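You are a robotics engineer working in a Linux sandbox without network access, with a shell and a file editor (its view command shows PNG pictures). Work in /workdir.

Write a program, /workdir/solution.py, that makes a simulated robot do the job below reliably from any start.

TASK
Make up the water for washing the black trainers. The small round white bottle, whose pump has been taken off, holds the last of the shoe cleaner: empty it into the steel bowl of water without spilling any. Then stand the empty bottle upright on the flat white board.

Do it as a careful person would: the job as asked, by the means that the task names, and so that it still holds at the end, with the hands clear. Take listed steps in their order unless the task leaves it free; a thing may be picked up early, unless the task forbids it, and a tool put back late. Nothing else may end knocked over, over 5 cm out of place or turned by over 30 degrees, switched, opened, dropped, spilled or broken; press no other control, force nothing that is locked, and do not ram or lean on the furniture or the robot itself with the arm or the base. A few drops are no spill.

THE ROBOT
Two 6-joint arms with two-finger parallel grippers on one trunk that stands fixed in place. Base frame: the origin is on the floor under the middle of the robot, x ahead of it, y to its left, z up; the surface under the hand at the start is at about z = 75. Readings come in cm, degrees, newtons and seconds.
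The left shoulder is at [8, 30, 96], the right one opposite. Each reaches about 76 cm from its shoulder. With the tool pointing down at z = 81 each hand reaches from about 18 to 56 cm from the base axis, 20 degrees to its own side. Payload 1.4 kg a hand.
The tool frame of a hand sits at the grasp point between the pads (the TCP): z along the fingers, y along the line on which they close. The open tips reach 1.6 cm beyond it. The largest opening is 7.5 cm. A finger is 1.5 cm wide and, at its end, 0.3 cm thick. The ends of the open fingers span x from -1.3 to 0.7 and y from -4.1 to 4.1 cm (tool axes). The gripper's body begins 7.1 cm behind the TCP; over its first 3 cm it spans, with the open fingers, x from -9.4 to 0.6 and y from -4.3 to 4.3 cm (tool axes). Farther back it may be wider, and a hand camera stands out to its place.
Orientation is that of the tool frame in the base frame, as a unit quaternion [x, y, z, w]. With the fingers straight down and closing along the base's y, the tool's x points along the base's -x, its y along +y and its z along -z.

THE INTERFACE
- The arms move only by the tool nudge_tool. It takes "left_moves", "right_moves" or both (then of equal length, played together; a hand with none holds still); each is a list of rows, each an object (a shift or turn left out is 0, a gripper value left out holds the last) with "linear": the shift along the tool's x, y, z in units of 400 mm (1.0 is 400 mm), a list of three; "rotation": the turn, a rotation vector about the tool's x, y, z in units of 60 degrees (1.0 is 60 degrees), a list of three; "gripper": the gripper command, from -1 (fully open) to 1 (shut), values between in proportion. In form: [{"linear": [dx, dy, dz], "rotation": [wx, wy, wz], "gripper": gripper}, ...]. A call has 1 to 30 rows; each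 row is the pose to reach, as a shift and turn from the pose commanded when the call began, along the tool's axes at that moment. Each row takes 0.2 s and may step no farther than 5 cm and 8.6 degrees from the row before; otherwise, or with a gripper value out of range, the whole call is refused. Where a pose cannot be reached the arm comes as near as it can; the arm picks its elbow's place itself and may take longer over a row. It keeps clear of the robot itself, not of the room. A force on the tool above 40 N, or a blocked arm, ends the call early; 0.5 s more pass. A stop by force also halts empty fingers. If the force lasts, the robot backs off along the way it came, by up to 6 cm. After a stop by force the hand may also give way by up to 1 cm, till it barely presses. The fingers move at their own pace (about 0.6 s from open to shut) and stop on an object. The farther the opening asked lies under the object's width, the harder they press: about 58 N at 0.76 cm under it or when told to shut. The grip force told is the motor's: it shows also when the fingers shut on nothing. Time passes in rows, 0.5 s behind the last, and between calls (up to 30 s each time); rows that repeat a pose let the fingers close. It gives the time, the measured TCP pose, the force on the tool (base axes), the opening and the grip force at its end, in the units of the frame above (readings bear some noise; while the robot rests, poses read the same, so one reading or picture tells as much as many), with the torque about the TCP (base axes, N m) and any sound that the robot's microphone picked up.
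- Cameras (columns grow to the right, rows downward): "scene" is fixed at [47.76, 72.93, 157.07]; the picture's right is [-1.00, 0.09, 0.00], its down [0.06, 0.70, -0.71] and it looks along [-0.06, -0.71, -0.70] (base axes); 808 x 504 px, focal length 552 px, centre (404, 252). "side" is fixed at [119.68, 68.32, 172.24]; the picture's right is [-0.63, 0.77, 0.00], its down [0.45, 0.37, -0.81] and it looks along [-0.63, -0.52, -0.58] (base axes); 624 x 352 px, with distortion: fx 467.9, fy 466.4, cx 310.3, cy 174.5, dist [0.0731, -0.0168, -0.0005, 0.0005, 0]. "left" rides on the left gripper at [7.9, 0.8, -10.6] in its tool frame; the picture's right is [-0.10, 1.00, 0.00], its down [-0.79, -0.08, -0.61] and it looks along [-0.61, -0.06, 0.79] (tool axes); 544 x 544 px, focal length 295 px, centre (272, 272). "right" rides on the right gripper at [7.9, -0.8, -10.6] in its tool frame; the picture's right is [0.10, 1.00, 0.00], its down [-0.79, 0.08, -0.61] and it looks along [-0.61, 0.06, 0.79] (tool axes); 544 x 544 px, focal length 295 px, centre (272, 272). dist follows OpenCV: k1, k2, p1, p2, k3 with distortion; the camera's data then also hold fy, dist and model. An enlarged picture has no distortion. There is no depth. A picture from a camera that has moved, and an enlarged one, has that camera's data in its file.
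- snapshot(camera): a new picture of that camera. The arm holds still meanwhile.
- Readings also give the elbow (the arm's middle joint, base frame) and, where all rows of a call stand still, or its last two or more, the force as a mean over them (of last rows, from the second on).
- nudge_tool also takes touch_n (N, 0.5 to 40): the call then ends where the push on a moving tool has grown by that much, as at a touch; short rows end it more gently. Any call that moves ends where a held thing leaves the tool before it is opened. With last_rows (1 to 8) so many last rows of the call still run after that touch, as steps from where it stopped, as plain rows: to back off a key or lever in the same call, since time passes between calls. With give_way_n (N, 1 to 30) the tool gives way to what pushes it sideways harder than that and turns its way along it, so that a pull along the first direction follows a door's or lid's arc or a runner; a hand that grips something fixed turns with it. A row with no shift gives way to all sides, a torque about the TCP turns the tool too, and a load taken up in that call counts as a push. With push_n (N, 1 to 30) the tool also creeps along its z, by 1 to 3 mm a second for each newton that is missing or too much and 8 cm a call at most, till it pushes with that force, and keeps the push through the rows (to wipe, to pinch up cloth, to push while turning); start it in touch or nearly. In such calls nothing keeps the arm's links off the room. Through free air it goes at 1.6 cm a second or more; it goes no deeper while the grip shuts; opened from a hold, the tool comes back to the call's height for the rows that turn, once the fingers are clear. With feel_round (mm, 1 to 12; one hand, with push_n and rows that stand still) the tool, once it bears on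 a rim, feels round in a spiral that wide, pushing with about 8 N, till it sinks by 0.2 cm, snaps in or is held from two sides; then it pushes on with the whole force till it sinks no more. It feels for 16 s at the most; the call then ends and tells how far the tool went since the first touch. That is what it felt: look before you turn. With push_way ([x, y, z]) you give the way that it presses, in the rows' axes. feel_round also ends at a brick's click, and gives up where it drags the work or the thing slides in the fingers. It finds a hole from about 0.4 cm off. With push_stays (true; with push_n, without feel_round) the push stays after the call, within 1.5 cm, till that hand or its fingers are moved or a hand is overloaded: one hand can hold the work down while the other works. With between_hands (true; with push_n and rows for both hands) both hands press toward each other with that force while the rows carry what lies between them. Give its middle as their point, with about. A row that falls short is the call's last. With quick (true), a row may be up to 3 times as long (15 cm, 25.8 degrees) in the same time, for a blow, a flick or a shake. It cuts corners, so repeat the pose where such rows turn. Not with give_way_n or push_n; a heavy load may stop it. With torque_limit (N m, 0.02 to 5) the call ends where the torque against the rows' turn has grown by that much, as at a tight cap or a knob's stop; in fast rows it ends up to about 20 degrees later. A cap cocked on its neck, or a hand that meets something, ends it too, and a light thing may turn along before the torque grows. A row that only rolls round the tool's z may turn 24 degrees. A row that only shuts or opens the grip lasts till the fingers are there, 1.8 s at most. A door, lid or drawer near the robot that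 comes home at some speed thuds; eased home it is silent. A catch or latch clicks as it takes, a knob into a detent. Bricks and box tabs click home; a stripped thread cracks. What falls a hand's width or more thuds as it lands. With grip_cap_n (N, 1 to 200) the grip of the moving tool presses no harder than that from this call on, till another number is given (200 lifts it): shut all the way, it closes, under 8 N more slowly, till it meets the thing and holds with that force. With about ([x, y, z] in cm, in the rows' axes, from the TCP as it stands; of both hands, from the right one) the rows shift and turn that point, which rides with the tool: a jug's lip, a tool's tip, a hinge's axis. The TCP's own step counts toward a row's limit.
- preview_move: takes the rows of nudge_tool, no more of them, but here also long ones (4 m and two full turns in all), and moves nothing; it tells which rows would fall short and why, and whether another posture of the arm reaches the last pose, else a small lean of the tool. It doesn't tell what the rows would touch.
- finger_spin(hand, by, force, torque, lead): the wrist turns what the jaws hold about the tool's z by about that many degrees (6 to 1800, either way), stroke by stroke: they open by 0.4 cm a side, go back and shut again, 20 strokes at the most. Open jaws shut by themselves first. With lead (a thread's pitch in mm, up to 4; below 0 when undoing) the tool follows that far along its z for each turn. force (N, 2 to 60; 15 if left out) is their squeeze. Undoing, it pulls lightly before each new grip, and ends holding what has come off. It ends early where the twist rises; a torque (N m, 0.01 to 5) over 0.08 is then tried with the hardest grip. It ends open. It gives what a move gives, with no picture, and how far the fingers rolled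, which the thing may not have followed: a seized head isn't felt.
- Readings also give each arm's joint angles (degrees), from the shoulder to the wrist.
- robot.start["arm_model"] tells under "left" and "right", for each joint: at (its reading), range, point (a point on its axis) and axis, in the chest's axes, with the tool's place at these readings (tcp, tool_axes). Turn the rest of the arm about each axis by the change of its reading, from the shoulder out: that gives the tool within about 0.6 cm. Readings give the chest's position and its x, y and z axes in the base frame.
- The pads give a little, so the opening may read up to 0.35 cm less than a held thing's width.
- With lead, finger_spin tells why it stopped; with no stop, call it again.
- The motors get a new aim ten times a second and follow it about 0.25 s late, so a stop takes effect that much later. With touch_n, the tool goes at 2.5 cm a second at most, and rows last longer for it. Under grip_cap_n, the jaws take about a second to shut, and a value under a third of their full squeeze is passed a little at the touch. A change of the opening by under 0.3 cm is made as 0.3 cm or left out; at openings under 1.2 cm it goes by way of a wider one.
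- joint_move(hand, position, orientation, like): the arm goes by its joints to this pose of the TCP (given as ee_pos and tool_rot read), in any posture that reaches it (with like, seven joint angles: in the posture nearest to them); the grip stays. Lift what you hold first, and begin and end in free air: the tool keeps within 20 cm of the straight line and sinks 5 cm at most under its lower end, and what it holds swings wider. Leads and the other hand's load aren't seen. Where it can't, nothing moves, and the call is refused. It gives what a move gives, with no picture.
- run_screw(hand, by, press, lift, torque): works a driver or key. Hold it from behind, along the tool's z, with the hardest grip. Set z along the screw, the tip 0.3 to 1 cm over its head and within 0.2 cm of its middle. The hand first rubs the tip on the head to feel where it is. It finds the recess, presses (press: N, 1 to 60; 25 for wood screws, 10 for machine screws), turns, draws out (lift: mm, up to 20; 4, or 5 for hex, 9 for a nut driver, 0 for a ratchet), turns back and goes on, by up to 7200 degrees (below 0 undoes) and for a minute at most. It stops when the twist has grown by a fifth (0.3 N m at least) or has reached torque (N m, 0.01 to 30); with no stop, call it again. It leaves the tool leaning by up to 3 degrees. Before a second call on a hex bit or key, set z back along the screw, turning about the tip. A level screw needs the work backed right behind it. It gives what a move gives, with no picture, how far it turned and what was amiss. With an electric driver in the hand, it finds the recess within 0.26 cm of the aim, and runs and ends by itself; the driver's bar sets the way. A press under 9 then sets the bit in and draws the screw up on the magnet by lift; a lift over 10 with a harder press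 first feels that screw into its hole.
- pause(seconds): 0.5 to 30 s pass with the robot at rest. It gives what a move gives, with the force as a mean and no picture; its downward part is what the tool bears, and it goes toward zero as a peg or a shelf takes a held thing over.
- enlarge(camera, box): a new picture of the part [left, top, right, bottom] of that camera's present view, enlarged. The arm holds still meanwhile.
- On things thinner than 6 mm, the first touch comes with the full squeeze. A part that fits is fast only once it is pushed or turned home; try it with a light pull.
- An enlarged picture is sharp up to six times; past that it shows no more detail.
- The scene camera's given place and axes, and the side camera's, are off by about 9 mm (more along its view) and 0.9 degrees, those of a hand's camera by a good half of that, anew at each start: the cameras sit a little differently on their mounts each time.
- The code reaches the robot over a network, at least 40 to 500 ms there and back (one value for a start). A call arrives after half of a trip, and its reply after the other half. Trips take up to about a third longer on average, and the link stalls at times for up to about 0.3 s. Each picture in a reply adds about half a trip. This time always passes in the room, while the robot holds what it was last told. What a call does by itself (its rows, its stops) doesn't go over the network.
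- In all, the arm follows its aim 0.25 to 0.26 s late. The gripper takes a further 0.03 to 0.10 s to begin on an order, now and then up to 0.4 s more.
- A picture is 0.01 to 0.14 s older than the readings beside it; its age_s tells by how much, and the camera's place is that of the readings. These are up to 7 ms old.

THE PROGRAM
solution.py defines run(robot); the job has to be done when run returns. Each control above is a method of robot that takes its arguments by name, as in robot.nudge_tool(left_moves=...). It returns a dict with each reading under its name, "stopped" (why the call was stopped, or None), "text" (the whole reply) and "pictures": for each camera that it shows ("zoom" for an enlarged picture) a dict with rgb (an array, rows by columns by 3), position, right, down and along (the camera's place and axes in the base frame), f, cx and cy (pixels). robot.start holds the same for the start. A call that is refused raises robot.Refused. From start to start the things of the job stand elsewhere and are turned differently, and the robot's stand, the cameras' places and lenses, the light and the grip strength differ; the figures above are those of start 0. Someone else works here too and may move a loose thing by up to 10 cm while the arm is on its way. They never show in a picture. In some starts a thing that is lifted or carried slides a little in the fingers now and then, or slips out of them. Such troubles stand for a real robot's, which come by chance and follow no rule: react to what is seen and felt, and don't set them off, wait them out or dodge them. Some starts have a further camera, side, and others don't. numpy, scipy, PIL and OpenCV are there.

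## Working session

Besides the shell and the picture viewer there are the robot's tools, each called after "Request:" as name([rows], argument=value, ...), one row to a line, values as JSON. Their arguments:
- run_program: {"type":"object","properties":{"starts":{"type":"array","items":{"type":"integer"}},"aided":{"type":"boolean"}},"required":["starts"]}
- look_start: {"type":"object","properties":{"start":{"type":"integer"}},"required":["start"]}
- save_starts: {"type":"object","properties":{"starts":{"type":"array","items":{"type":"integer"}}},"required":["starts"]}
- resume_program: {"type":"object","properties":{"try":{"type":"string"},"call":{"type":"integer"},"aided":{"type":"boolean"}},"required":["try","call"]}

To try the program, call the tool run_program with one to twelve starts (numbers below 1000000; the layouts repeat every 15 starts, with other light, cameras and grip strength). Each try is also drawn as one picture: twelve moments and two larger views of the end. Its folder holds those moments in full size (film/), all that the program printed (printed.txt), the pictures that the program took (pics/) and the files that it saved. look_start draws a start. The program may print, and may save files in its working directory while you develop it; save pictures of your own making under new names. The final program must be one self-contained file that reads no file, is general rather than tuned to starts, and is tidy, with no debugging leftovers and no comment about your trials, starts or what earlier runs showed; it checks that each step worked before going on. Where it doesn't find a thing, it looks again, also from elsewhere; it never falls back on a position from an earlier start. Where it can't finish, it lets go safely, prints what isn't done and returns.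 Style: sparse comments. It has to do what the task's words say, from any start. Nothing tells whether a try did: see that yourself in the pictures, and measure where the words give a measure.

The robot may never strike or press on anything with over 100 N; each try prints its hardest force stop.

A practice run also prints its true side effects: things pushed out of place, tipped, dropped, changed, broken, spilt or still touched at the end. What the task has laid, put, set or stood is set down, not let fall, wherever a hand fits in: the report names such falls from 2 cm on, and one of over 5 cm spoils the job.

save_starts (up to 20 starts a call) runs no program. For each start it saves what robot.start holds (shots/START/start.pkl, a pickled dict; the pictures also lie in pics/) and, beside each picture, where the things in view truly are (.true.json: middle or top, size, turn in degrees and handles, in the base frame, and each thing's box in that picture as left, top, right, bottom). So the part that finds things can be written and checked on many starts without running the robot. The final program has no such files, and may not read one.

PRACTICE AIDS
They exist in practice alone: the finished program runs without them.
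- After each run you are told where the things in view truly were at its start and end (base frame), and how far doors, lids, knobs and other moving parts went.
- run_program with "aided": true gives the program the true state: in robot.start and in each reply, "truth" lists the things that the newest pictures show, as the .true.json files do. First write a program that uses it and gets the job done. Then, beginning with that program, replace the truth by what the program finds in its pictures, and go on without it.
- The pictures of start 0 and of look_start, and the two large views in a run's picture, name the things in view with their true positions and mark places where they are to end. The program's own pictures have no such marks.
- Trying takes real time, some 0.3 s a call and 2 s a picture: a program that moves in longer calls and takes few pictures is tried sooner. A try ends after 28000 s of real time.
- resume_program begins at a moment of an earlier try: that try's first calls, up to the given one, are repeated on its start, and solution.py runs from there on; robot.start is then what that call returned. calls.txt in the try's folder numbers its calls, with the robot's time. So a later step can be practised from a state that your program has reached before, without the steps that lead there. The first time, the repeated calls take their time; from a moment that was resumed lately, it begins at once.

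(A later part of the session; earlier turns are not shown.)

Request:
run_program(starts=[0,1,2,3,6,7,8,10,11,12,13,14], aided=true)

```text
start 0: the program ran to its end; ended at 92 s after 47 calls; force stops 0; side effects: foam bottle tipped; foam bottle was dropped, not set down; picture: runs/006_start0/film.png
truly, at the start (base frame, cm): foam cleaner bottle middle [31.7, -21.3, 81.2], turned 50.0 degrees; steel bowl middle [63.7, -4.4, 79.8], turned 90.0 degrees; white shelf board middle [34.9, 25.9, 76.1], turned -171.0 degrees; pump collar middle [43.1, -38.0, 78.4], turned 142.0 degrees; foam cleaner pump middle [51.2, -36.8, 76.3], slid to -0.0 (shut 0.0, open 1.3); stiff nylon shoe brush middle [62.5, -30.8, 76.8], turned 99.0 degrees; horsehair shoe brush middle [62.1, -37.6, 77.2], turned 99.0 degrees; narrow detail brush middle [63.2, -22.7, 75.5], turned 107.0 degrees; laptop lid middle [67.8, 36.8, 86.6], turned to 111.0 degrees (shut 0.0, open 111.0); red sole brush middle [62.6, 10.9, 77.0], turned 78.0 degrees; tongue of the black left trainer middle [64.8, -48.1, 83.8], turned to -0.0 degrees (shut 0.0, open 50.0); black left trainer middle [64.6, -47.9, 81.1], turned 98.0 degrees; laptop esc key middle [71.9, 22.0, 76.5], slid to -0.0 (shut 0.0, open 0.2); laptop f one key middle [72.4, 23.8, 76.5], slid to -0.0 (shut 0.0, open 0.2); laptop f two key middle [72.9, 25.6, 76.5], slid to -0.0 (shut 0.0, open 0.2); laptop f three key middle [73.4, 27.4, 76.5], slid to -0.0 (shut 0.0, open 0.2)
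truly, at the end (base frame, cm): foam cleaner bottle middle [50.6, 7.5, 79.3], turned -47.0 degrees; steel bowl middle [63.7, -4.4, 79.8], turned 90.0 degrees; white shelf board middle [34.9, 25.9, 76.1], turned -171.0 degrees; pump collar middle [43.1, -38.0, 78.4], turned 142.0 degrees; foam cleaner pump middle [51.2, -36.8, 76.3], slid to -0.0 (shut 0.0, open 1.3)
truly, parts that move: foam cleaner pump slides from 0 (shut) to 13 (open) mm: -0 at the start, -0 to -0 on the way, -0 at the end; laptop lid turns from 0 (shut) to 111 (open) degrees: 111 at the start, 111 to 111 on the way, 111 at the end; tongue of the black left trainer turns from 0 (shut) to 50 (open) degrees: -0 at the start, -0 to -0 on the way, -0 at the end; laptop esc key slides from 0 (shut) to 2 (open) mm: -0 at the start, -0 to -0 on the way, -0 at the end; laptop f one key slides from 0 (shut) to 2 (open) mm: -0 at the start, -0 to -0 on the way, -0 at the end; laptop f two key slides from 0 (shut) to 2 (open) mm: -0 at the start, -0 to -0 on the way, -0 at the end; laptop f three key slides from 0 (shut) to 2 (open) mm: -0 at the start, -0 to -0 on the way, -0 at the end; laptop f four key slides from 0 (shut) to 2 (open) mm: -0 at the start, -0 to -0 on the way, -0 at the end

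start 1: the program ran to its end; ended at 88 s after 46 calls; force stops 0; side effects: none; picture: runs/006_start1/film.png
truly, at the start (base frame, cm): foam cleaner bottle middle [44.7, -31.1, 81.2], turned 9.0 degrees; steel bowl middle [68.7, -4.4, 79.8], turned 90.0 degrees; white shelf board middle [39.4, 3.1, 76.1], turned 68.0 degrees; pump collar middle [48.0, -34.0, 78.4], turned -107.0 degrees; foam cleaner pump middle [56.3, -34.9, 76.7], slid to -0.0 (shut 0.0, open 1.3); stiff nylon shoe brush middle [67.5, -30.8, 76.8], turned 99.0 degrees; horsehair shoe brush middle [67.1, -37.6, 77.2], turned 99.0 degrees; narrow detail brush middle [68.2, -22.7, 75.5], turned 107.0 degrees; red sole brush middle [67.6, 10.9, 77.0], turned 78.0 degrees; laptop lid middle [72.8, 36.8, 86.6], turned to 111.0 degrees (shut 0.0, open 111.0); tongue of the black left trainer middle [69.8, -48.1, 83.8], turned to -0.0 degrees (shut 0.0, open 50.0); black left trainer middle [69.6, -47.9, 81.1], turned 98.0 degrees; laptop esc key middle [76.9, 22.0, 76.5], slid to -0.0 (shut 0.0, open 0.2); laptop f one key middle [77.4, 23.8, 76.5], slid to -0.0 (shut 0.0, open 0.2); laptop f two key middle [77.9, 25.6, 76.5], slid to -0.0 (shut 0.0, open 0.2); laptop f three key middle [78.4, 27.4, 76.5], slid to -0.0 (shut 0.0, open 0.2)
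truly, at the end (base frame, cm): foam cleaner bottle middle [39.5, 3.4, 83.4], turned 67.0 degrees; steel bowl middle [68.7, -4.4, 79.8], turned 90.0 degrees; white shelf board middle [39.4, 3.1, 76.1], turned 68.0 degrees; pump collar middle [48.2, -38.1, 78.4], turned 143.0 degrees
truly, parts that move: foam cleaner pump slides from 0 (shut) to 13 (open) mm: -0 at the start, -0 to -0 on the way, -0 at the end; laptop lid turns from 0 (shut) to 111 (open) degrees: 111 at the start, 111 to 111 on the way, 111 at the end; tongue of the black left trainer turns from 0 (shut) to 50 (open) degrees: -0 at the start, -0 to -0 on the way, -0 at the end; laptop esc key slides from 0 (shut) to 2 (open) mm: -0 at the start, -0 to -0 on the way, -0 at the end; laptop f one key slides from 0 (shut) to 2 (open) mm: -0 at the start, -0 to -0 on the way, -0 at the end; laptop f two key slides from 0 (shut) to 2 (open) mm: -0 at the start, -0 to -0 on the way, -0 at the end; laptop f three key slides from 0 (shut) to 2 (open) mm: -0 at the start, -0 to -0 on the way, -0 at the end; laptop f four key slides from 0 (shut) to 2 (open) mm: -0 at the start, -0 to -0 on the way, -0 at the end

start 2: the program ran to its end; ended at 107 s after 47 calls; force stops 0; side effects: none; picture: runs/006_start2/film.png
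truly, at the start (base frame, cm): foam cleaner bottle middle [35.4, -28.6, 81.2], turned 142.0 degrees; steel bowl middle [68.7, -4.4, 79.8], turned 90.0 degrees; white shelf board middle [44.8, 9.0, 76.1], turned -87.0 degrees; pump collar middle [48.1, -38.0, 78.4], turned 142.0 degrees; foam cleaner pump middle [56.2, -36.8, 76.3], slid to -0.0 (shut 0.0, open 1.3); stiff nylon shoe brush middle [67.5, -30.8, 76.8], turned 99.0 degrees; horsehair shoe brush middle [67.1, -37.6, 77.2], turned 99.0 degrees; narrow detail brush middle [68.2, -22.7, 75.5], turned 107.0 degrees; red sole brush middle [67.6, 10.9, 77.0], turned 78.0 degrees; laptop lid middle [72.8, 36.8, 86.6], turned to 111.0 degrees (shut 0.0, open 111.0); tongue of the black left trainer middle [69.8, -48.1, 83.8], turned to -0.0 degrees (shut 0.0, open 50.0); black left trainer middle [69.6, -47.9, 81.1], turned 98.0 degrees; laptop grave key middle [78.4, 21.5, 76.5], slid to -0.0 (shut 0.0, open 0.2); laptop one key middle [78.9, 23.4, 76.5], slid to -0.0 (shut 0.0, open 0.2); laptop two key middle [79.4, 25.2, 76.5], slid to -0.0 (shut 0.0, open 0.2); long-handled scouring brush middle [83.2, 13.8, 76.7], turned 83.0 degrees
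truly, at the end (base frame, cm): foam cleaner bottle middle [45.2, 9.3, 83.4], turned -148.0 degrees; steel bowl middle [68.7, -4.4, 79.8], turned 90.0 degrees; white shelf board middle [44.8, 9.0, 76.1], turned -87.0 degrees; pump collar middle [48.1, -38.0, 78.4], turned 142.0 degrees
truly, parts that move: foam cleaner pump slides from 0 (shut) to 13 (open) mm: -0 at the start, -0 to -0 on the way, -0 at the end; laptop lid turns from 0 (shut) to 111 (open) degrees: 111 at the start, 111 to 111 on the way, 111 at the end; tongue of the black left trainer turns from 0 (shut) to 50 (open) degrees: -0 at the start, -0 to -0 on the way, -0 at the end; laptop grave key slides from 0 (shut) to 2 (open) mm: -0 at the start, -0 to -0 on the way, -0 at the end; laptop one key slides from 0 (shut) to 2 (open) mm: -0 at the start, -0 to -0 on the way, -0 at the end; laptop two key slides from 0 (shut) to 2 (open) mm: -0 at the start, -0 to -0 on the way, -0 at the end; tongue of the black right trainer turns from 0 (shut) to 50 (open) degrees: -0 at the start, -0 to -0 on the way, -0 at the end; laptop tab key slides from 0 (shut) to 2 (open) mm: -0 at the start, -0 to -0 on the way, -0 at the end

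start 3: the program ran to its end; ended at 97 s after 46 calls; force stops 0; side effects: none; picture: runs/006_start3/film.png
truly, at the start (base frame, cm): foam cleaner bottle middle [39.6, -20.2, 81.2], turned 58.0 degrees; steel bowl middle [68.7, -4.4, 79.8], turned 90.0 degrees; white shelf board middle [39.2, 5.5, 76.1], turned -2.0 degrees; pump collar middle [48.1, -38.0, 78.4], turned 142.0 degrees; foam cleaner pump middle [56.2, -36.8, 76.3], slid to -0.0 (shut 0.0, open 1.3); stiff nylon shoe brush middle [67.5, -30.8, 76.8], turned 99.0 degrees; horsehair shoe brush middle [67.1, -37.6, 77.2], turned 99.0 degrees; narrow detail brush middle [68.2, -22.7, 75.5], turned 107.0 degrees; red sole brush middle [67.6, 10.9, 77.0], turned 78.0 degrees; laptop lid middle [72.8, 36.8, 86.6], turned to 111.0 degrees (shut 0.0, open 111.0); tongue of the black left trainer middle [69.8, -48.1, 83.8], turned to -0.0 degrees (shut 0.0, open 50.0); black left trainer middle [69.6, -47.9, 81.1], turned 98.0 degrees; laptop esc key middle [76.9, 22.0, 76.5], slid to -0.0 (shut 0.0, open 0.2); laptop f one key middle [77.4, 23.8, 76.5], slid to -0.0 (shut 0.0, open 0.2); laptop f two key middle [77.9, 25.6, 76.5], slid to -0.0 (shut 0.0, open 0.2); laptop f three key middle [78.4, 27.4, 76.5], slid to -0.0 (shut 0.0, open 0.2)
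truly, at the end (base frame, cm): foam cleaner bottle middle [39.4, 5.1, 83.4], turned 101.0 degrees; steel bowl middle [68.7, -4.4, 79.8], turned 90.0 degrees; white shelf board middle [39.2, 5.5, 76.1], turned -2.0 degrees; pump collar middle [48.1, -38.0, 78.4], turned 142.0 degrees
truly, parts that move: foam cleaner pump slides from 0 (shut) to 13 (open) mm: -0 at the start, -0 to -0 on the way, -0 at the end; laptop lid turns from 0 (shut) to 111 (open) degrees: 111 at the start, 111 to 111 on the way, 111 at the end; tongue of the black left trainer turns from 0 (shut) to 50 (open) degrees: -0 at the start, -0 to -0 on the way, -0 at the end; laptop esc key slides from 0 (shut) to 2 (open) mm: -0 at the start, -0 to -0 on the way, -0 at the end; laptop f one key slides from 0 (shut) to 2 (open) mm: -0 at the start, -0 to -0 on the way, -0 at the end; laptop f two key slides from 0 (shut) to 2 (open) mm: -0 at the start, -0 to -0 on the way, -0 at the end; laptop f three key slides from 0 (shut) to 2 (open) mm: -0 at the start, -0 to -0 on the way, -0 at the end; tongue of the black right trainer turns from 0 (shut) to 50 (open) degrees: -0 at the start, -0 to -0 on the way, -0 at the end

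start 6: the program ran to its end; ended at 86 s after 48 calls; force stops 0; side effects: none; picture: runs/006_start6/film.png
truly, at the start (base frame, cm): foam cleaner bottle middle [47.8, -19.2, 81.2], turned -165.0 degrees; steel bowl middle [68.7, -9.4, 79.8], turned 90.0 degrees; white shelf board middle [40.3, 3.5, 76.1], turned -103.0 degrees; pump collar middle [48.1, -43.0, 78.4], turned 142.0 degrees; foam cleaner pump middle [56.2, -41.8, 76.3], slid to -0.0 (shut 0.0, open 1.3); narrow detail brush middle [68.2, -27.7, 75.5], turned 107.0 degrees; stiff nylon shoe brush middle [67.5, -35.8, 76.8], turned 99.0 degrees; horsehair shoe brush middle [67.1, -42.6, 77.2], turned 99.0 degrees; laptop lid middle [72.8, 31.8, 86.6], turned to 111.0 degrees (shut 0.0, open 111.0); red sole brush middle [67.6, 5.9, 77.0], turned 78.0 degrees; tongue of the black left trainer middle [69.8, -53.1, 83.8], turned to -0.0 degrees (shut 0.0, open 50.0); black left trainer middle [69.6, -52.9, 81.1], turned 98.0 degrees; laptop f one key middle [77.4, 18.8, 76.5], slid to -0.0 (shut 0.0, open 0.2); laptop f two key middle [77.9, 20.6, 76.5], slid to -0.0 (shut 0.0, open 0.2); laptop esc key middle [76.9, 17.0, 76.5], slid to -0.0 (shut 0.0, open 0.2); laptop f three key middle [78.4, 22.4, 76.5], slid to -0.0 (shut 0.0, open 0.2)
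truly, at the end (base frame, cm): foam cleaner bottle middle [40.6, 3.7, 83.4], turned -132.0 degrees; steel bowl middle [68.7, -9.4, 79.8], turned 90.0 degrees; white shelf board middle [40.3, 3.5, 76.1], turned -103.0 degrees; pump collar middle [48.1, -43.0, 78.4], turned 142.0 degrees
truly, parts that move: foam cleaner pump slides from 0 (shut) to 13 (open) mm: -0 at the start, -0 to -0 on the way, -0 at the end; laptop lid turns from 0 (shut) to 111 (open) degrees: 111 at the start, 111 to 111 on the way, 111 at the end; tongue of the black left trainer turns from 0 (shut) to 50 (open) degrees: -0 at the start, -0 to -0 on the way, -0 at the end; laptop f one key slides from 0 (shut) to 2 (open) mm: -0 at the start, -0 to -0 on the way, -0 at the end; laptop f two key slides from 0 (shut) to 2 (open) mm: -0 at the start, -0 to -0 on the way, -0 at the end; laptop esc key slides from 0 (shut) to 2 (open) mm: -0 at the start, -0 to -0 on the way, -0 at the end; laptop f three key slides from 0 (shut) to 2 (open) mm: -0 at the start, -0 to -0 on the way, -0 at the end; laptop f four key slides from 0 (shut) to 2 (open) mm: -0 at the start, -0 to -0 on the way, -0 at the end

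start 7: the program ran to its end; ended at 87 s after 47 calls; force stops 0; side effects: none; picture: runs/006_start7/film.png
truly, at the start (base frame, cm): foam cleaner bottle middle [40.0, -22.2, 81.2], turned 9.0 degrees; steel bowl middle [68.7, -4.4, 79.8], turned 90.0 degrees; white shelf board middle [39.3, 15.0, 76.1], turned 72.0 degrees; pump collar middle [48.1, -38.0, 78.4], turned 142.0 degrees; foam cleaner pump middle [56.2, -36.8, 76.3], slid to -0.0 (shut 0.0, open 1.3); stiff nylon shoe brush middle [67.5, -30.8, 76.8], turned 99.0 degrees; horsehair shoe brush middle [67.1, -37.6, 77.2], turned 99.0 degrees; narrow detail brush middle [68.2, -22.7, 75.5], turned 107.0 degrees; red sole brush middle [67.6, 10.9, 77.0], turned 78.0 degrees; laptop lid middle [72.8, 36.8, 86.6], turned to 111.0 degrees (shut 0.0, open 111.0); tongue of the black left trainer middle [69.8, -48.1, 83.8], turned to -0.0 degrees (shut 0.0, open 50.0); black left trainer middle [69.6, -47.9, 81.1], turned 98.0 degrees; laptop one key middle [78.9, 23.4, 76.5], slid to -0.0 (shut 0.0, open 0.2); long-handled scouring brush middle [83.2, 13.8, 76.7], turned 83.0 degrees; laptop three key middle [79.9, 27.0, 76.5], slid to -0.0 (shut 0.0, open 0.2); laptop four key middle [80.4, 28.8, 76.5], slid to -0.0 (shut 0.0, open 0.2)
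truly, at the end (base frame, cm): foam cleaner bottle middle [40.0, 13.6, 83.4], turned 71.0 degrees; steel bowl middle [68.7, -4.4, 79.8], turned 90.0 degrees; white shelf board middle [39.3, 15.0, 76.1], turned 72.0 degrees; pump collar middle [48.1, -38.0, 78.4], turned 142.0 degrees
truly, parts that move: foam cleaner pump slides from 0 (shut) to 13 (open) mm: -0 at the start, -0 to -0 on the way, -0 at the end; laptop lid turns from 0 (shut) to 111 (open) degrees: 111 at the start, 111 to 111 on the way, 111 at the end; tongue of the black left trainer turns from 0 (shut) to 50 (open) degrees: -0 at the start, -0 to -0 on the way, -0 at the end; laptop one key slides from 0 (shut) to 2 (open) mm: -0 at the start, -0 to -0 on the way, -0 at the end; laptop three key slides from 0 (shut) to 2 (open) mm: -0 at the start, -0 to -0 on the way, -0 at the end; laptop four key slides from 0 (shut) to 2 (open) mm: -0 at the start, -0 to -0 on the way, -0 at the end; tongue of the black right trainer turns from 0 (shut) to 50 (open) degrees: -0 at the start, -0 to -0 on the way, -0 at the end; laptop tab key slides from 0 (shut) to 2 (open) mm: -0 at the start, -0 to -0 on the way, -0 at the end

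start 8: the program ran to its end; ended at 96 s after 47 calls; force stops 0; side effects: none; picture: runs/006_start8/film.png
truly, at the start (base frame, cm): foam cleaner bottle middle [49.4, -21.4, 81.2], turned 84.0 degrees; steel bowl middle [73.7, -4.4, 79.8], turned 90.0 degrees; white shelf board middle [48.2, 7.1, 76.1], turned 91.0 degrees; pump collar middle [53.1, -38.0, 78.4], turned 142.0 degrees; foam cleaner pump middle [61.2, -36.8, 76.3], slid to -0.0 (shut 0.0, open 1.3); stiff nylon shoe brush middle [72.5, -30.8, 76.8], turned 99.0 degrees; horsehair shoe brush middle [72.1, -37.6, 77.2], turned 99.0 degrees; narrow detail brush middle [73.2, -22.7, 75.5], turned 107.0 degrees; red sole brush middle [72.6, 10.9, 77.0], turned 78.0 degrees; laptop lid middle [77.8, 36.8, 86.6], turned to 111.0 degrees (shut 0.0, open 111.0); tongue of the black left trainer middle [74.8, -48.1, 83.8], turned to -0.0 degrees (shut 0.0, open 50.0); black left trainer middle [74.6, -47.9, 81.1], turned 98.0 degrees
truly, at the end (base frame, cm): foam cleaner bottle middle [48.2, 7.3, 83.4], turned 132.0 degrees; steel bowl middle [73.7, -4.4, 79.8], turned 90.0 degrees; white shelf board middle [48.2, 7.1, 76.1], turned 91.0 degrees
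truly, parts that move: foam cleaner pump slides from 0 (shut) to 13 (open) mm: -0 at the start, -0 to -0 on the way, -0 at the end; laptop lid turns from 0 (shut) to 111 (open) degrees: 111 at the start, 111 to 111 on the way, 111 at the end; tongue of the black left trainer turns from 0 (shut) to 50 (open) degrees: -0 at the start, -0 to -0 on the way, -0 at the end; tongue of the black right trainer turns from 0 (shut) to 50 (open) degrees: -0 at the start, -0 to -0 on the way, -0 at the end; laptop esc key slides from 0 (shut) to 2 (open) mm: -0 at the start, -0 to -0 on the way, -0 at the end; laptop grave key slides from 0 (shut) to 2 (open) mm: -0 at the start, -0 to -0 on the way, -0 at the end; laptop tab key slides from 0 (shut) to 2 (open) mm: -0 at the start, -0 to -0 on the way, -0 at the end; laptop caps key slides from 0 (shut) to 2 (open) mm: -0 at the start, -0 to -0 on the way, -0 at the end

start 10: the program ran to its end; ended at 94 s after 46 calls; force stops 0; side effects: none; picture: runs/006_start10/film.png
truly, at the start (base frame, cm): foam cleaner bottle middle [49.5, -29.2, 81.2], turned 62.0 degrees; steel bowl middle [68.7, -4.4, 79.8], turned 90.0 degrees; white shelf board middle [37.1, 10.0, 76.1], turned 101.0 degrees; red sole brush middle [67.6, 10.9, 77.0], turned 78.0 degrees; laptop lid middle [72.8, 36.8, 86.6], turned to 111.0 degrees (shut 0.0, open 111.0); pump collar middle [48.1, -38.0, 78.4], turned 142.0 degrees; foam cleaner pump middle [56.2, -36.8, 76.3], slid to -0.0 (shut 0.0, open 1.3); laptop grave key middle [78.4, 21.5, 76.5], slid to -0.0 (shut 0.0, open 0.2); laptop one key middle [78.9, 23.4, 76.5], slid to -0.0 (shut 0.0, open 0.2); laptop two key middle [79.4, 25.2, 76.5], slid to -0.0 (shut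 0.0, open 0.2); long-handled scouring brush middle [83.2, 13.8, 76.7], turned 83.0 degrees; laptop three key middle [79.9, 27.0, 76.5], slid to -0.0 (shut 0.0, open 0.2); laptop four key middle [80.4, 28.8, 76.5], slid to -0.0 (shut 0.0, open 0.2); laptop five key middle [80.9, 30.6, 76.5], slid to -0.0 (shut 0.0, open 0.2); laptop tab key middle [80.4, 21.5, 76.5], slid to -0.0 (shut 0.0, open 0.2); laptop q key middle [81.0, 23.7, 76.5], slid to -0.0 (shut 0.0, open 0.2)
truly, at the end (base frame, cm): foam cleaner bottle middle [37.7, 9.8, 83.4], turned 120.0 degrees; steel bowl middle [68.7, -4.4, 79.8], turned 90.0 degrees; white shelf board middle [37.1, 10.0, 76.1], turned 101.0 degrees; pump collar middle [48.1, -38.0, 78.4], turned 142.0 degrees
truly, parts that move: laptop lid turns from 0 (shut) to 111 (open) degrees: 111 at the start, 111 to 111 on the way, 111 at the end; foam cleaner pump slides from 0 (shut) to 13 (open) mm: -0 at the start, -0 to -0 on the way, -0 at the end; laptop grave key slides from 0 (shut) to 2 (open) mm: -0 at the start, -0 to -0 on the way, -0 at the end; laptop one key slides from 0 (shut) to 2 (open) mm: -0 at the start, -0 to -0 on the way, -0 at the end; laptop two key slides from 0 (shut) to 2 (open) mm: -0 at the start, -0 to -0 on the way, -0 at the end; laptop three key slides from 0 (shut) to 2 (open) mm: -0 at the start, -0 to -0 on the way, -0 at the end; laptop four key slides from 0 (shut) to 2 (open) mm: -0 at the start, -0 to -0 on the way, -0 at the end; laptop five key slides from 0 (shut) to 2 (open) mm: -0 at the start, -0 to -0 on the way, -0 at the end

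start 11: the program ran to its end; ended at 86 s after 46 calls; force stops 0; side effects: none; picture: runs/006_start11/film.png
truly, at the start (base frame, cm): foam cleaner bottle middle [54.6, -25.1, 81.2], turned 40.0 degrees; steel bowl middle [73.7, -9.4, 79.8], turned 90.0 degrees; white shelf board middle [49.3, 11.8, 76.1], turned 80.0 degrees; pump collar middle [53.1, -43.0, 78.4], turned 142.0 degrees; foam cleaner pump middle [61.2, -41.8, 76.3], slid to -0.0 (shut 0.0, open 1.3); narrow detail brush middle [73.2, -27.7, 75.5], turned 107.0 degrees; stiff nylon shoe brush middle [72.5, -35.8, 76.8], turned 99.0 degrees; horsehair shoe brush middle [72.1, -42.6, 77.2], turned 99.0 degrees; laptop lid middle [77.8, 31.8, 86.6], turned to 111.0 degrees (shut 0.0, open 111.0); red sole brush middle [72.6, 5.9, 77.0], turned 78.0 degrees; tongue of the black left trainer middle [74.8, -53.1, 83.8], turned to -0.0 degrees (shut 0.0, open 50.0); black left trainer middle [74.6, -52.9, 81.1], turned 98.0 degrees
truly, at the end (base frame, cm): foam cleaner bottle middle [46.7, 8.1, 83.4], turned 83.0 degrees; steel bowl middle [73.7, -9.4, 79.8], turned 90.0 degrees; white shelf board middle [49.3, 11.8, 76.1], turned 80.0 degrees
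truly, parts that move: foam cleaner pump slides from 0 (shut) to 13 (open) mm: -0 at the start, -0 to -0 on the way, -0 at the end; laptop lid turns from 0 (shut) to 111 (open) degrees: 111 at the start, 111 to 111 on the way, 111 at the end; tongue of the black left trainer turns from 0 (shut) to 50 (open) degrees: -0 at the start, -0 to -0 on the way, -0 at the end; tongue of the black right trainer turns from 0 (shut) to 50 (open) degrees: -0 at the start, -0 to -0 on the way, -0 at the end; laptop esc key slides from 0 (shut) to 2 (open) mm: -0 at the start, -0 to -0 on the way, -0 at the end; laptop grave key slides from 0 (shut) to 2 (open) mm: -0 at the start, -0 to -0 on the way, -0 at the end; laptop tab key slides from 0 (shut) to 2 (open) mm: -0 at the start, -0 to -0 on the way, -0 at the end; laptop caps key slides from 0 (shut) to 2 (open) mm: -0 at the start, -0 to -0 on the way, -0 at the end

start 12: the program ran to its end; ended at 104 s after 46 calls; force stops 0; side effects: none; picture: runs/006_start12/film.png
truly, at the start (base frame, cm): foam cleaner bottle middle [32.5, -19.6, 81.2], turned 81.0 degrees; steel bowl middle [68.7, -4.4, 79.8], turned 90.0 degrees; white shelf board middle [41.1, 23.9, 76.1], turned -103.0 degrees; pump collar middle [48.1, -38.0, 78.4], turned 142.0 degrees; foam cleaner pump middle [56.2, -36.8, 76.3], slid to -0.0 (shut 0.0, open 1.3); stiff nylon shoe brush middle [67.5, -30.8, 76.8], turned 99.0 degrees; horsehair shoe brush middle [67.1, -37.6, 77.2], turned 99.0 degrees; narrow detail brush middle [68.2, -22.7, 75.5], turned 107.0 degrees; red sole brush middle [67.6, 10.9, 77.0], turned 78.0 degrees; laptop lid middle [72.8, 36.8, 86.6], turned to 111.0 degrees (shut 0.0, open 111.0);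 tongue of the black left trainer middle [69.8, -48.1, 83.8], turned to -0.0 degrees (shut 0.0, open 50.0); black left trainer middle [69.6, -47.9, 81.1], turned 98.0 degrees; laptop esc key middle [76.9, 22.0, 76.5], slid to -0.0 (shut 0.0, open 0.2); laptop f one key middle [77.4, 23.8, 76.5], slid to -0.0 (shut 0.0, open 0.2); laptop f two key middle [77.9, 25.6, 76.5], slid to -0.0 (shut 0.0, open 0.2); laptop f three key middle [78.4, 27.4, 76.5], slid to -0.0 (shut 0.0, open 0.2)
truly, at the end (base frame, cm): foam cleaner bottle middle [36.8, 18.0, 83.4], turned 152.0 degrees; steel bowl middle [68.7, -4.4, 79.8], turned 90.0 degrees; white shelf board middle [41.1, 23.9, 76.1], turned -103.0 degrees; pump collar middle [48.1, -38.0, 78.4], turned 142.0 degrees
truly, parts that move: foam cleaner pump slides from 0 (shut) to 13 (open) mm: -0 at the start, -0 to -0 on the way, -0 at the end; laptop lid turns from 0 (shut) to 111 (open) degrees: 111 at the start, 111 to 111 on the way, 111 at the end; tongue of the black left trainer turns from 0 (shut) to 50 (open) degrees: -0 at the start, -0 to -0 on the way, -0 at the end; laptop esc key slides from 0 (shut) to 2 (open) mm: -0 at the start, -0 to -0 on the way, -0 at the end; laptop f one key slides from 0 (shut) to 2 (open) mm: -0 at the start, -0 to -0 on the way, -0 at the end; laptop f two key slides from 0 (shut) to 2 (open) mm: -0 at the start, -0 to -0 on the way, -0 at the end; laptop f three key slides from 0 (shut) to 2 (open) mm: -0 at the start, -0 to -0 on the way, -0 at the end; laptop f four key slides from 0 (shut) to 2 (open) mm: -0 at the start, -0 to -0 on the way, -0 at the end

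start 13: the program ran to its end; ended at 96 s after 45 calls; force stops 0; side effects: none; picture: runs/006_start13/film.png
truly, at the start (base frame, cm): foam cleaner bottle middle [47.7, -28.2, 81.2], turned -157.0 degrees; steel bowl middle [68.7, -4.4, 79.8], turned 90.0 degrees; white shelf board middle [38.1, 9.7, 76.1], turned -78.0 degrees; pump collar middle [48.1, -38.0, 78.4], turned 142.0 degrees; foam cleaner pump middle [56.2, -36.8, 76.3], slid to -0.0 (shut 0.0, open 1.3); stiff nylon shoe brush middle [67.5, -30.8, 76.8], turned 99.0 degrees; horsehair shoe brush middle [67.1, -37.6, 77.2], turned 99.0 degrees; narrow detail brush middle [68.2, -22.7, 75.5], turned 107.0 degrees; red sole brush middle [67.6, 10.9, 77.0], turned 78.0 degrees; laptop lid middle [72.8, 36.8, 86.6], turned to 111.0 degrees (shut 0.0, open 111.0); tongue of the black left trainer middle [69.8, -48.1, 83.8], turned to -0.0 degrees (shut 0.0, open 50.0); black left trainer middle [69.6, -47.9, 81.1], turned 98.0 degrees; laptop grave key middle [78.4, 21.5, 76.5], slid to -0.0 (shut 0.0, open 0.2); laptop one key middle [78.9, 23.4, 76.5], slid to -0.0 (shut 0.0, open 0.2); laptop two key middle [79.4, 25.2, 76.5], slid to -0.0 (shut 0.0, open 0.2); long-handled scouring brush middle [83.2, 13.8, 76.7], turned 83.0 degrees
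truly, at the end (base frame, cm): foam cleaner bottle middle [38.0, 11.7, 83.4], turned -96.0 degrees; steel bowl middle [68.7, -4.4, 79.8], turned 90.0 degrees; white shelf board middle [38.1, 9.7, 76.1], turned -78.0 degrees
truly, parts that move: foam cleaner pump slides from 0 (shut) to 13 (open) mm: -0 at the start, -0 to -0 on the way, -0 at the end; laptop lid turns from 0 (shut) to 111 (open) degrees: 111 at the start, 111 to 111 on the way, 111 at the end; tongue of the black left trainer turns from 0 (shut) to 50 (open) degrees: -0 at the start, -0 to -0 on the way, -0 at the end; laptop grave key slides from 0 (shut) to 2 (open) mm: -0 at the start, -0 to -0 on the way, -0 at the end; laptop one key slides from 0 (shut) to 2 (open) mm: -0 at the start, -0 to -0 on the way, -0 at the end; laptop two key slides from 0 (shut) to 2 (open) mm: -0 at the start, -0 to -0 on the way, -0 at the end; tongue of the black right trainer turns from 0 (shut) to 50 (open) degrees: -0 at the start, -0 to -0 on the way, -0 at the end; laptop tab key slides from 0 (shut) to 2 (open) mm: -0 at the start, -0 to -0 on the way, -0 at the end

start 14: the program ran to its end; ended at 90 s after 46 calls; force stops 0; side effects: none; picture: runs/006_start14/film.png
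truly, at the start (base frame, cm): foam cleaner bottle middle [39.5, -11.9, 81.2], turned 146.0 degrees; steel bowl middle [68.7, 0.6, 79.8], turned 90.0 degrees; white shelf board middle [44.5, 24.8, 76.1], turned 91.0 degrees; pump collar middle [48.1, -33.0, 78.4], turned 142.0 degrees; foam cleaner pump middle [56.2, -31.8, 76.3], slid to -0.0 (shut 0.0, open 1.3); red sole brush middle [67.6, 15.9, 77.0], turned 78.0 degrees; horsehair shoe brush middle [67.1, -32.6, 77.2], turned 99.0 degrees; stiff nylon shoe brush middle [67.5, -25.8, 76.8], turned 99.0 degrees; narrow detail brush middle [68.2, -17.7, 75.5], turned 107.0 degrees; tongue of the black left trainer middle [69.8, -43.1, 83.8], turned to -0.0 degrees (shut 0.0, open 50.0); laptop lid middle [72.8, 41.8, 86.6], turned to 111.0 degrees (shut 0.0, open 111.0); black left trainer middle [69.6, -42.9, 81.1], turned 98.0 degrees; laptop esc key middle [76.9, 27.0, 76.5], slid to -0.0 (shut 0.0, open 0.2); laptop f one key middle [77.4, 28.8, 76.5], slid to -0.0 (shut 0.0, open 0.2); laptop f two key middle [77.9, 30.6, 76.5], slid to -0.0 (shut 0.0, open 0.2); long-handled scouring brush middle [83.2, 18.8, 76.7], turned 83.0 degrees
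truly, at the end (base frame, cm): foam cleaner bottle middle [40.2, 16.0, 83.4], turned -162.0 degrees; steel bowl middle [68.7, 0.6, 79.8], turned 90.0 degrees; white shelf board middle [44.5, 24.8, 76.1], turned 91.0 degrees
truly, parts that move: foam cleaner pump slides from 0 (shut) to 13 (open) mm: -0 at the start, -0 to -0 on the way, -0 at the end; tongue of the black left trainer turns from 0 (shut) to 50 (open) degrees: -0 at the start, -0 to -0 on the way, -0 at the end; laptop lid turns from 0 (shut) to 111 (open) degrees: 111 at the start, 111 to 111 on the way, 111 at the end; laptop esc key slides from 0 (shut) to 2 (open) mm: -0 at the start, -0 to -0 on the way, -0 at the end; laptop f one key slides from 0 (shut) to 2 (open) mm: -0 at the start, -0 to -0 on the way, -0 at the end; laptop f two key slides from 0 (shut) to 2 (open) mm: -0 at the start, -0 to -0 on the way, -0 at the end; tongue of the black right trainer turns from 0 (shut) to 50 (open) degrees: -0 at the start, -0 to -0 on the way, -0 at the end; laptop grave key slides from 0 (shut) to 2 (open) mm: -0 at the start, -0 to -0 on the way, -0 at the end
```

```bash
cd /workdir && ls && ls runs && cat src/a_head.py src/b_kin.py
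```

```text
__pycache__
data.py
e1.py
k.tmp
kin.py
lib.py
mm.py
mont.py
mot.py
ov.py
pics
runs
s1.py
s2.py
s3.py
shots
solution.py
src
start0
t.py
v
002_start2
003_start5
004_start5
005_start4
005_start5
005_start9
006_start0
006_start1
006_start10
006_start11
006_start12
006_start13
006_start14
006_start2
006_start3
006_start6
006_start7
006_start8
"""Empty the cleaner bottle into the steel bowl, then stand it on the white board.

Lengths are in cm and angles in degrees, in the base frame unless a name says otherwise.
"""
import itertools

import cv2
import numpy as np
from scipy import ndimage
from scipy.optimize import least_squares
from scipy.spatial.transform import Rotation, Slerp

UP = np.array([0.0, 0.0, 1.0])
TABLE = 75.0
BOTTLE_H, BODY_H, BODY_R, NECK_R, BORE_R = 12.35, 9.7, 2.45, 1.62, 1.48
BOWL_H, BOWL_R, BOWL_INNER_R = 9.6, 11.2, 10.2
BOARD_HALF, BOARD_H = np.array([15.0, 9.5]), 2.2

GRIP_H = 7.8
GRIP_PITCH = 54.0
GRIP_N = 12.0
POUR_TILT = 135.0


class Trouble(Exception):
    """A step failed and cannot be repeated."""


def unit(v):
    return v / np.linalg.norm(v, axis=-1, keepdims=True)


def heading(angle):
    a = np.radians(angle)
    return np.stack([np.cos(a), np.sin(a), 0 * a], -1)


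def angle_between(a, b):
    return np.degrees(np.arccos(np.clip((unit(a) * unit(b)).sum(-1), -1, 1)))


def turn_between(a, b):
    """The smallest rotation that takes direction a to direction b."""
    return Rotation.align_vectors([b], [a])[0].as_matrix()


def at_height(xy, z):
    xy = np.asarray(xy, float)[..., :2]
    return np.concatenate([xy, np.full(xy.shape[:-1] + (1,), z)], -1)


# ---------------------------------------------------------------- kinematics
# Joints: swing, shoulder, elbow, wrist pitch, wrist yaw, roll; all zero with the arm straight up.

ARM_BASE = {"left": np.array([6.0, 30.0, 96.0]), "right": np.array([6.0, -30.0, 96.0])}
SHOULDER, UPPER, FORE, WRIST, HAND, CRANK = 2.0, 26.4, 25.22, 7.4, 16.55, 4.4
Q_MIN = np.array([-148.0, -88.0, 6.0, -74.0, -80.0, -118.0])
Q_MAX = np.array([148.0, 118.0, 161.0, 101.5, 80.0, 118.0])
STAND_MIDDLE, STAND_HALF = np.array([6.0, 0.0, 80.0]), np.array([12.5, 42.0, 7.5])

# Balls (x, y, z, radius) that fill the hand and its camera, in the tool frame.
_HALF_HAND = np.array([[-0.3, 3.9, 0.9, 1.0], [-1, 4.7, -2.5, 1.6], [0, 5.2, -4.5, 1.2], [-4, 5, -3.8, 1.5],
                       [-8, 5.3, -5, 1.3], [-1, 3, -7.6, 2.0], [-7.5, 3, -7.6, 2.2]])
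HAND_BALLS = np.vstack([_HALF_HAND, _HALF_HAND * [1, -1, 1, 1],
                        [[-4.4, 0, -5.6, 2.0], [-4.4, 0, -11.5, 3.3], [-4.4, 0, -16.5, 3.5],
                         [8.5, 0, -11.3, 2.3], [4, 0, -11.7, 1.2]]])
BALL_RADII = np.r_[HAND_BALLS[:, 3], 4.0, 4.5, 3.6, 3.8, 4.2, 6.0, 4.5, 4.2, 5.0]


def forward(side, q):
    """TCP, tool axes and the centres of the balls that fill the arm."""
    q = np.asarray(q, float)
    out = heading(q[..., 0])
    pitch = np.cumsum(q[..., 1:4], -1)
    a = np.radians(pitch)[..., None]
    links = np.sin(a) * out[..., None, :] + np.cos(a) * UP
    shoulder = ARM_BASE[side] + SHOULDER * out
    elbow = shoulder + UPPER * links[..., 0, :]
    knuckle = elbow + FORE * links[..., 1, :]
    wrist = knuckle + WRIST * links[..., 2, :]
    shape = q.shape[:-1] + (3, 3)
    mount = Rotation.from_euler("ZY", np.stack([q[..., 0], pitch[..., 2]], -1).reshape(-1, 2), degrees=True)
    axes = (mount * Rotation.from_euler("XZ", q[..., 4:].reshape(-1, 2), degrees=True)).as_matrix().reshape(shape)
    tcp = wrist + HAND * axes[..., 2] + CRANK * axes[..., 0]
    arm = [wrist - 6 * mount.as_matrix().reshape(shape)[..., 0]]
    arm += [knuckle + t * (elbow - knuckle) for t in (0, 0.25, 0.5, 0.75)]
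    arm += [elbow + t * (shoulder - elbow) for t in (0, 0.33, 0.66, 1)]
    hand = tcp[..., None, :] + HAND_BALLS[:, :3] @ np.swapaxes(axes, -1, -2)
    return tcp, axes, np.concatenate([hand, np.stack(arm, -2)], -2)


def inverse(side, tcp, axes):
    """Joints for a pose; one that is out of reach comes out with a straight elbow."""
    w = tcp - HAND * axes[..., 2] - CRANK * axes[..., 0] - ARM_BASE[side]
    swing = np.degrees(np.arctan2(w[..., 1], w[..., 0]))
    out, across = (np.einsum("...i,...ij->...j", heading(swing + a), axes) for a in (0, 90))
    pitch = np.arctan2(out[..., 2], axes[..., 2, 2]) % (2 * np.pi)
    r = np.hypot(w[..., 0], w[..., 1]) - SHOULDER - WRIST * np.sin(pitch)
    h = w[..., 2] - WRIST * np.cos(pitch)
    elbow = np.arccos(np.clip((r * r + h * h - UPPER ** 2 - FORE ** 2) / (2 * UPPER * FORE), -1, 1))
    shoulder = np.arctan2(r, h) - np.arctan2(FORE * np.sin(elbow), UPPER + FORE * np.cos(elbow))
    yaw = np.arcsin(np.clip(-across[..., 2], -1, 1))
    roll = np.arctan2(across[..., 0], across[..., 1])
    return np.degrees(np.stack([np.radians(swing), shoulder, elbow, pitch - shoulder - elbow, yaw, roll], -1))


def joint_room(q):
    return np.minimum(q - Q_MIN, Q_MAX - q)


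def box_distance(d):
    return np.linalg.norm(np.maximum(d, 0), axis=-1) + np.minimum(d.max(-1), 0)


def clearance(points, radii, bowl):
    """Room between each ball and the table, the robot's stand and the bowl."""
    room = np.minimum(points[..., 2] - TABLE, box_distance(np.abs(points - STAND_MIDDLE) - STAND_HALF) - 0.5)
    if bowl is not None:
        outside = np.linalg.norm(points[..., :2] - bowl[:2], axis=-1) - BOWL_R
        room = np.minimum(room, box_distance(np.stack([outside, points[..., 2] - TABLE - BOWL_H], -1)))
    return room - radii


def grip_axes(azimuth, pitch=GRIP_PITCH):
    """Fingers slanting down along an azimuth with the camera above them, so the bottle's mouth stays free."""
    out, a = heading(np.asarray(azimuth, float)), np.radians(pitch)
    x, z = np.sin(a) * out + np.cos(a) * UP, np.cos(a) * out - np.sin(a) * UP
    return np.stack([x, np.cross(z, x), z], -1)


def bottle_balls(tcp, axes, held):
    """Centres of the balls that fill a bottle held as (mouth, axis) in the tool frame."""
    mouth, axis = held
    return tcp[..., None, :] + (mouth - np.outer([1.5, 4.5, 7.5, 10], axis)) @ np.swapaxes(axes, -1, -2)


def plan_pour(side, roll_sign, held, bowl, tilts):
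    """Postures that tip the held bottle through the tilts with its mouth low over the bowl's middle."""
    mouth, axis = held
    radii = np.r_[BALL_RADII, np.full(4, BODY_R + 0.8)]

    def state(q):
        tcp, axes, balls = forward(side, q)
        balls = np.concatenate([balls, bottle_balls(tcp, axes, held)], -2)
        lip, along = tcp + axes @ mouth, axes @ axis
        miss = (lip + 1.5 * along)[..., :2] - bowl[:2]
        return angle_between(along, UP), miss, lip[..., 2], clearance(balls, radii, bowl)

    def cost(q, before, wanted):
        tilt, miss, height, room = state(q)
        return np.concatenate([
            (tilt[..., None] - wanted) * 0.6, miss, (height[..., None] - TABLE - BOWL_H) * 0.12,
            np.maximum(2.8 - room, 0) * 4, np.maximum(7 - joint_room(q), 0),
            q[..., 4:5] * 0.08, np.maximum(20 - roll_sign * q[..., 5:], 0) * 0.2, (q - before) * 0.03], -1)

    def slope(q, *args):
        c = cost(q + np.vstack([np.zeros(6), 0.01 * np.eye(6)]), *args)
        return (c[1:] - c[0]).T / 0.01

    out = bowl[:2] - ARM_BASE[side][:2]
    q, path = np.array([np.degrees(np.arctan2(out[1], out[0])), 62, 30, 30, 0, 105 * roll_sign]), []
    for wanted in tilts:
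        q = least_squares(cost, q, slope, args=(q, wanted), max_nfev=80).x
        path.append(q)
    path = np.array(path)
    tilt, miss, height, room = state(path)
    return path, tilt, np.linalg.norm(miss, axis=-1), height, room.min(-1)
```

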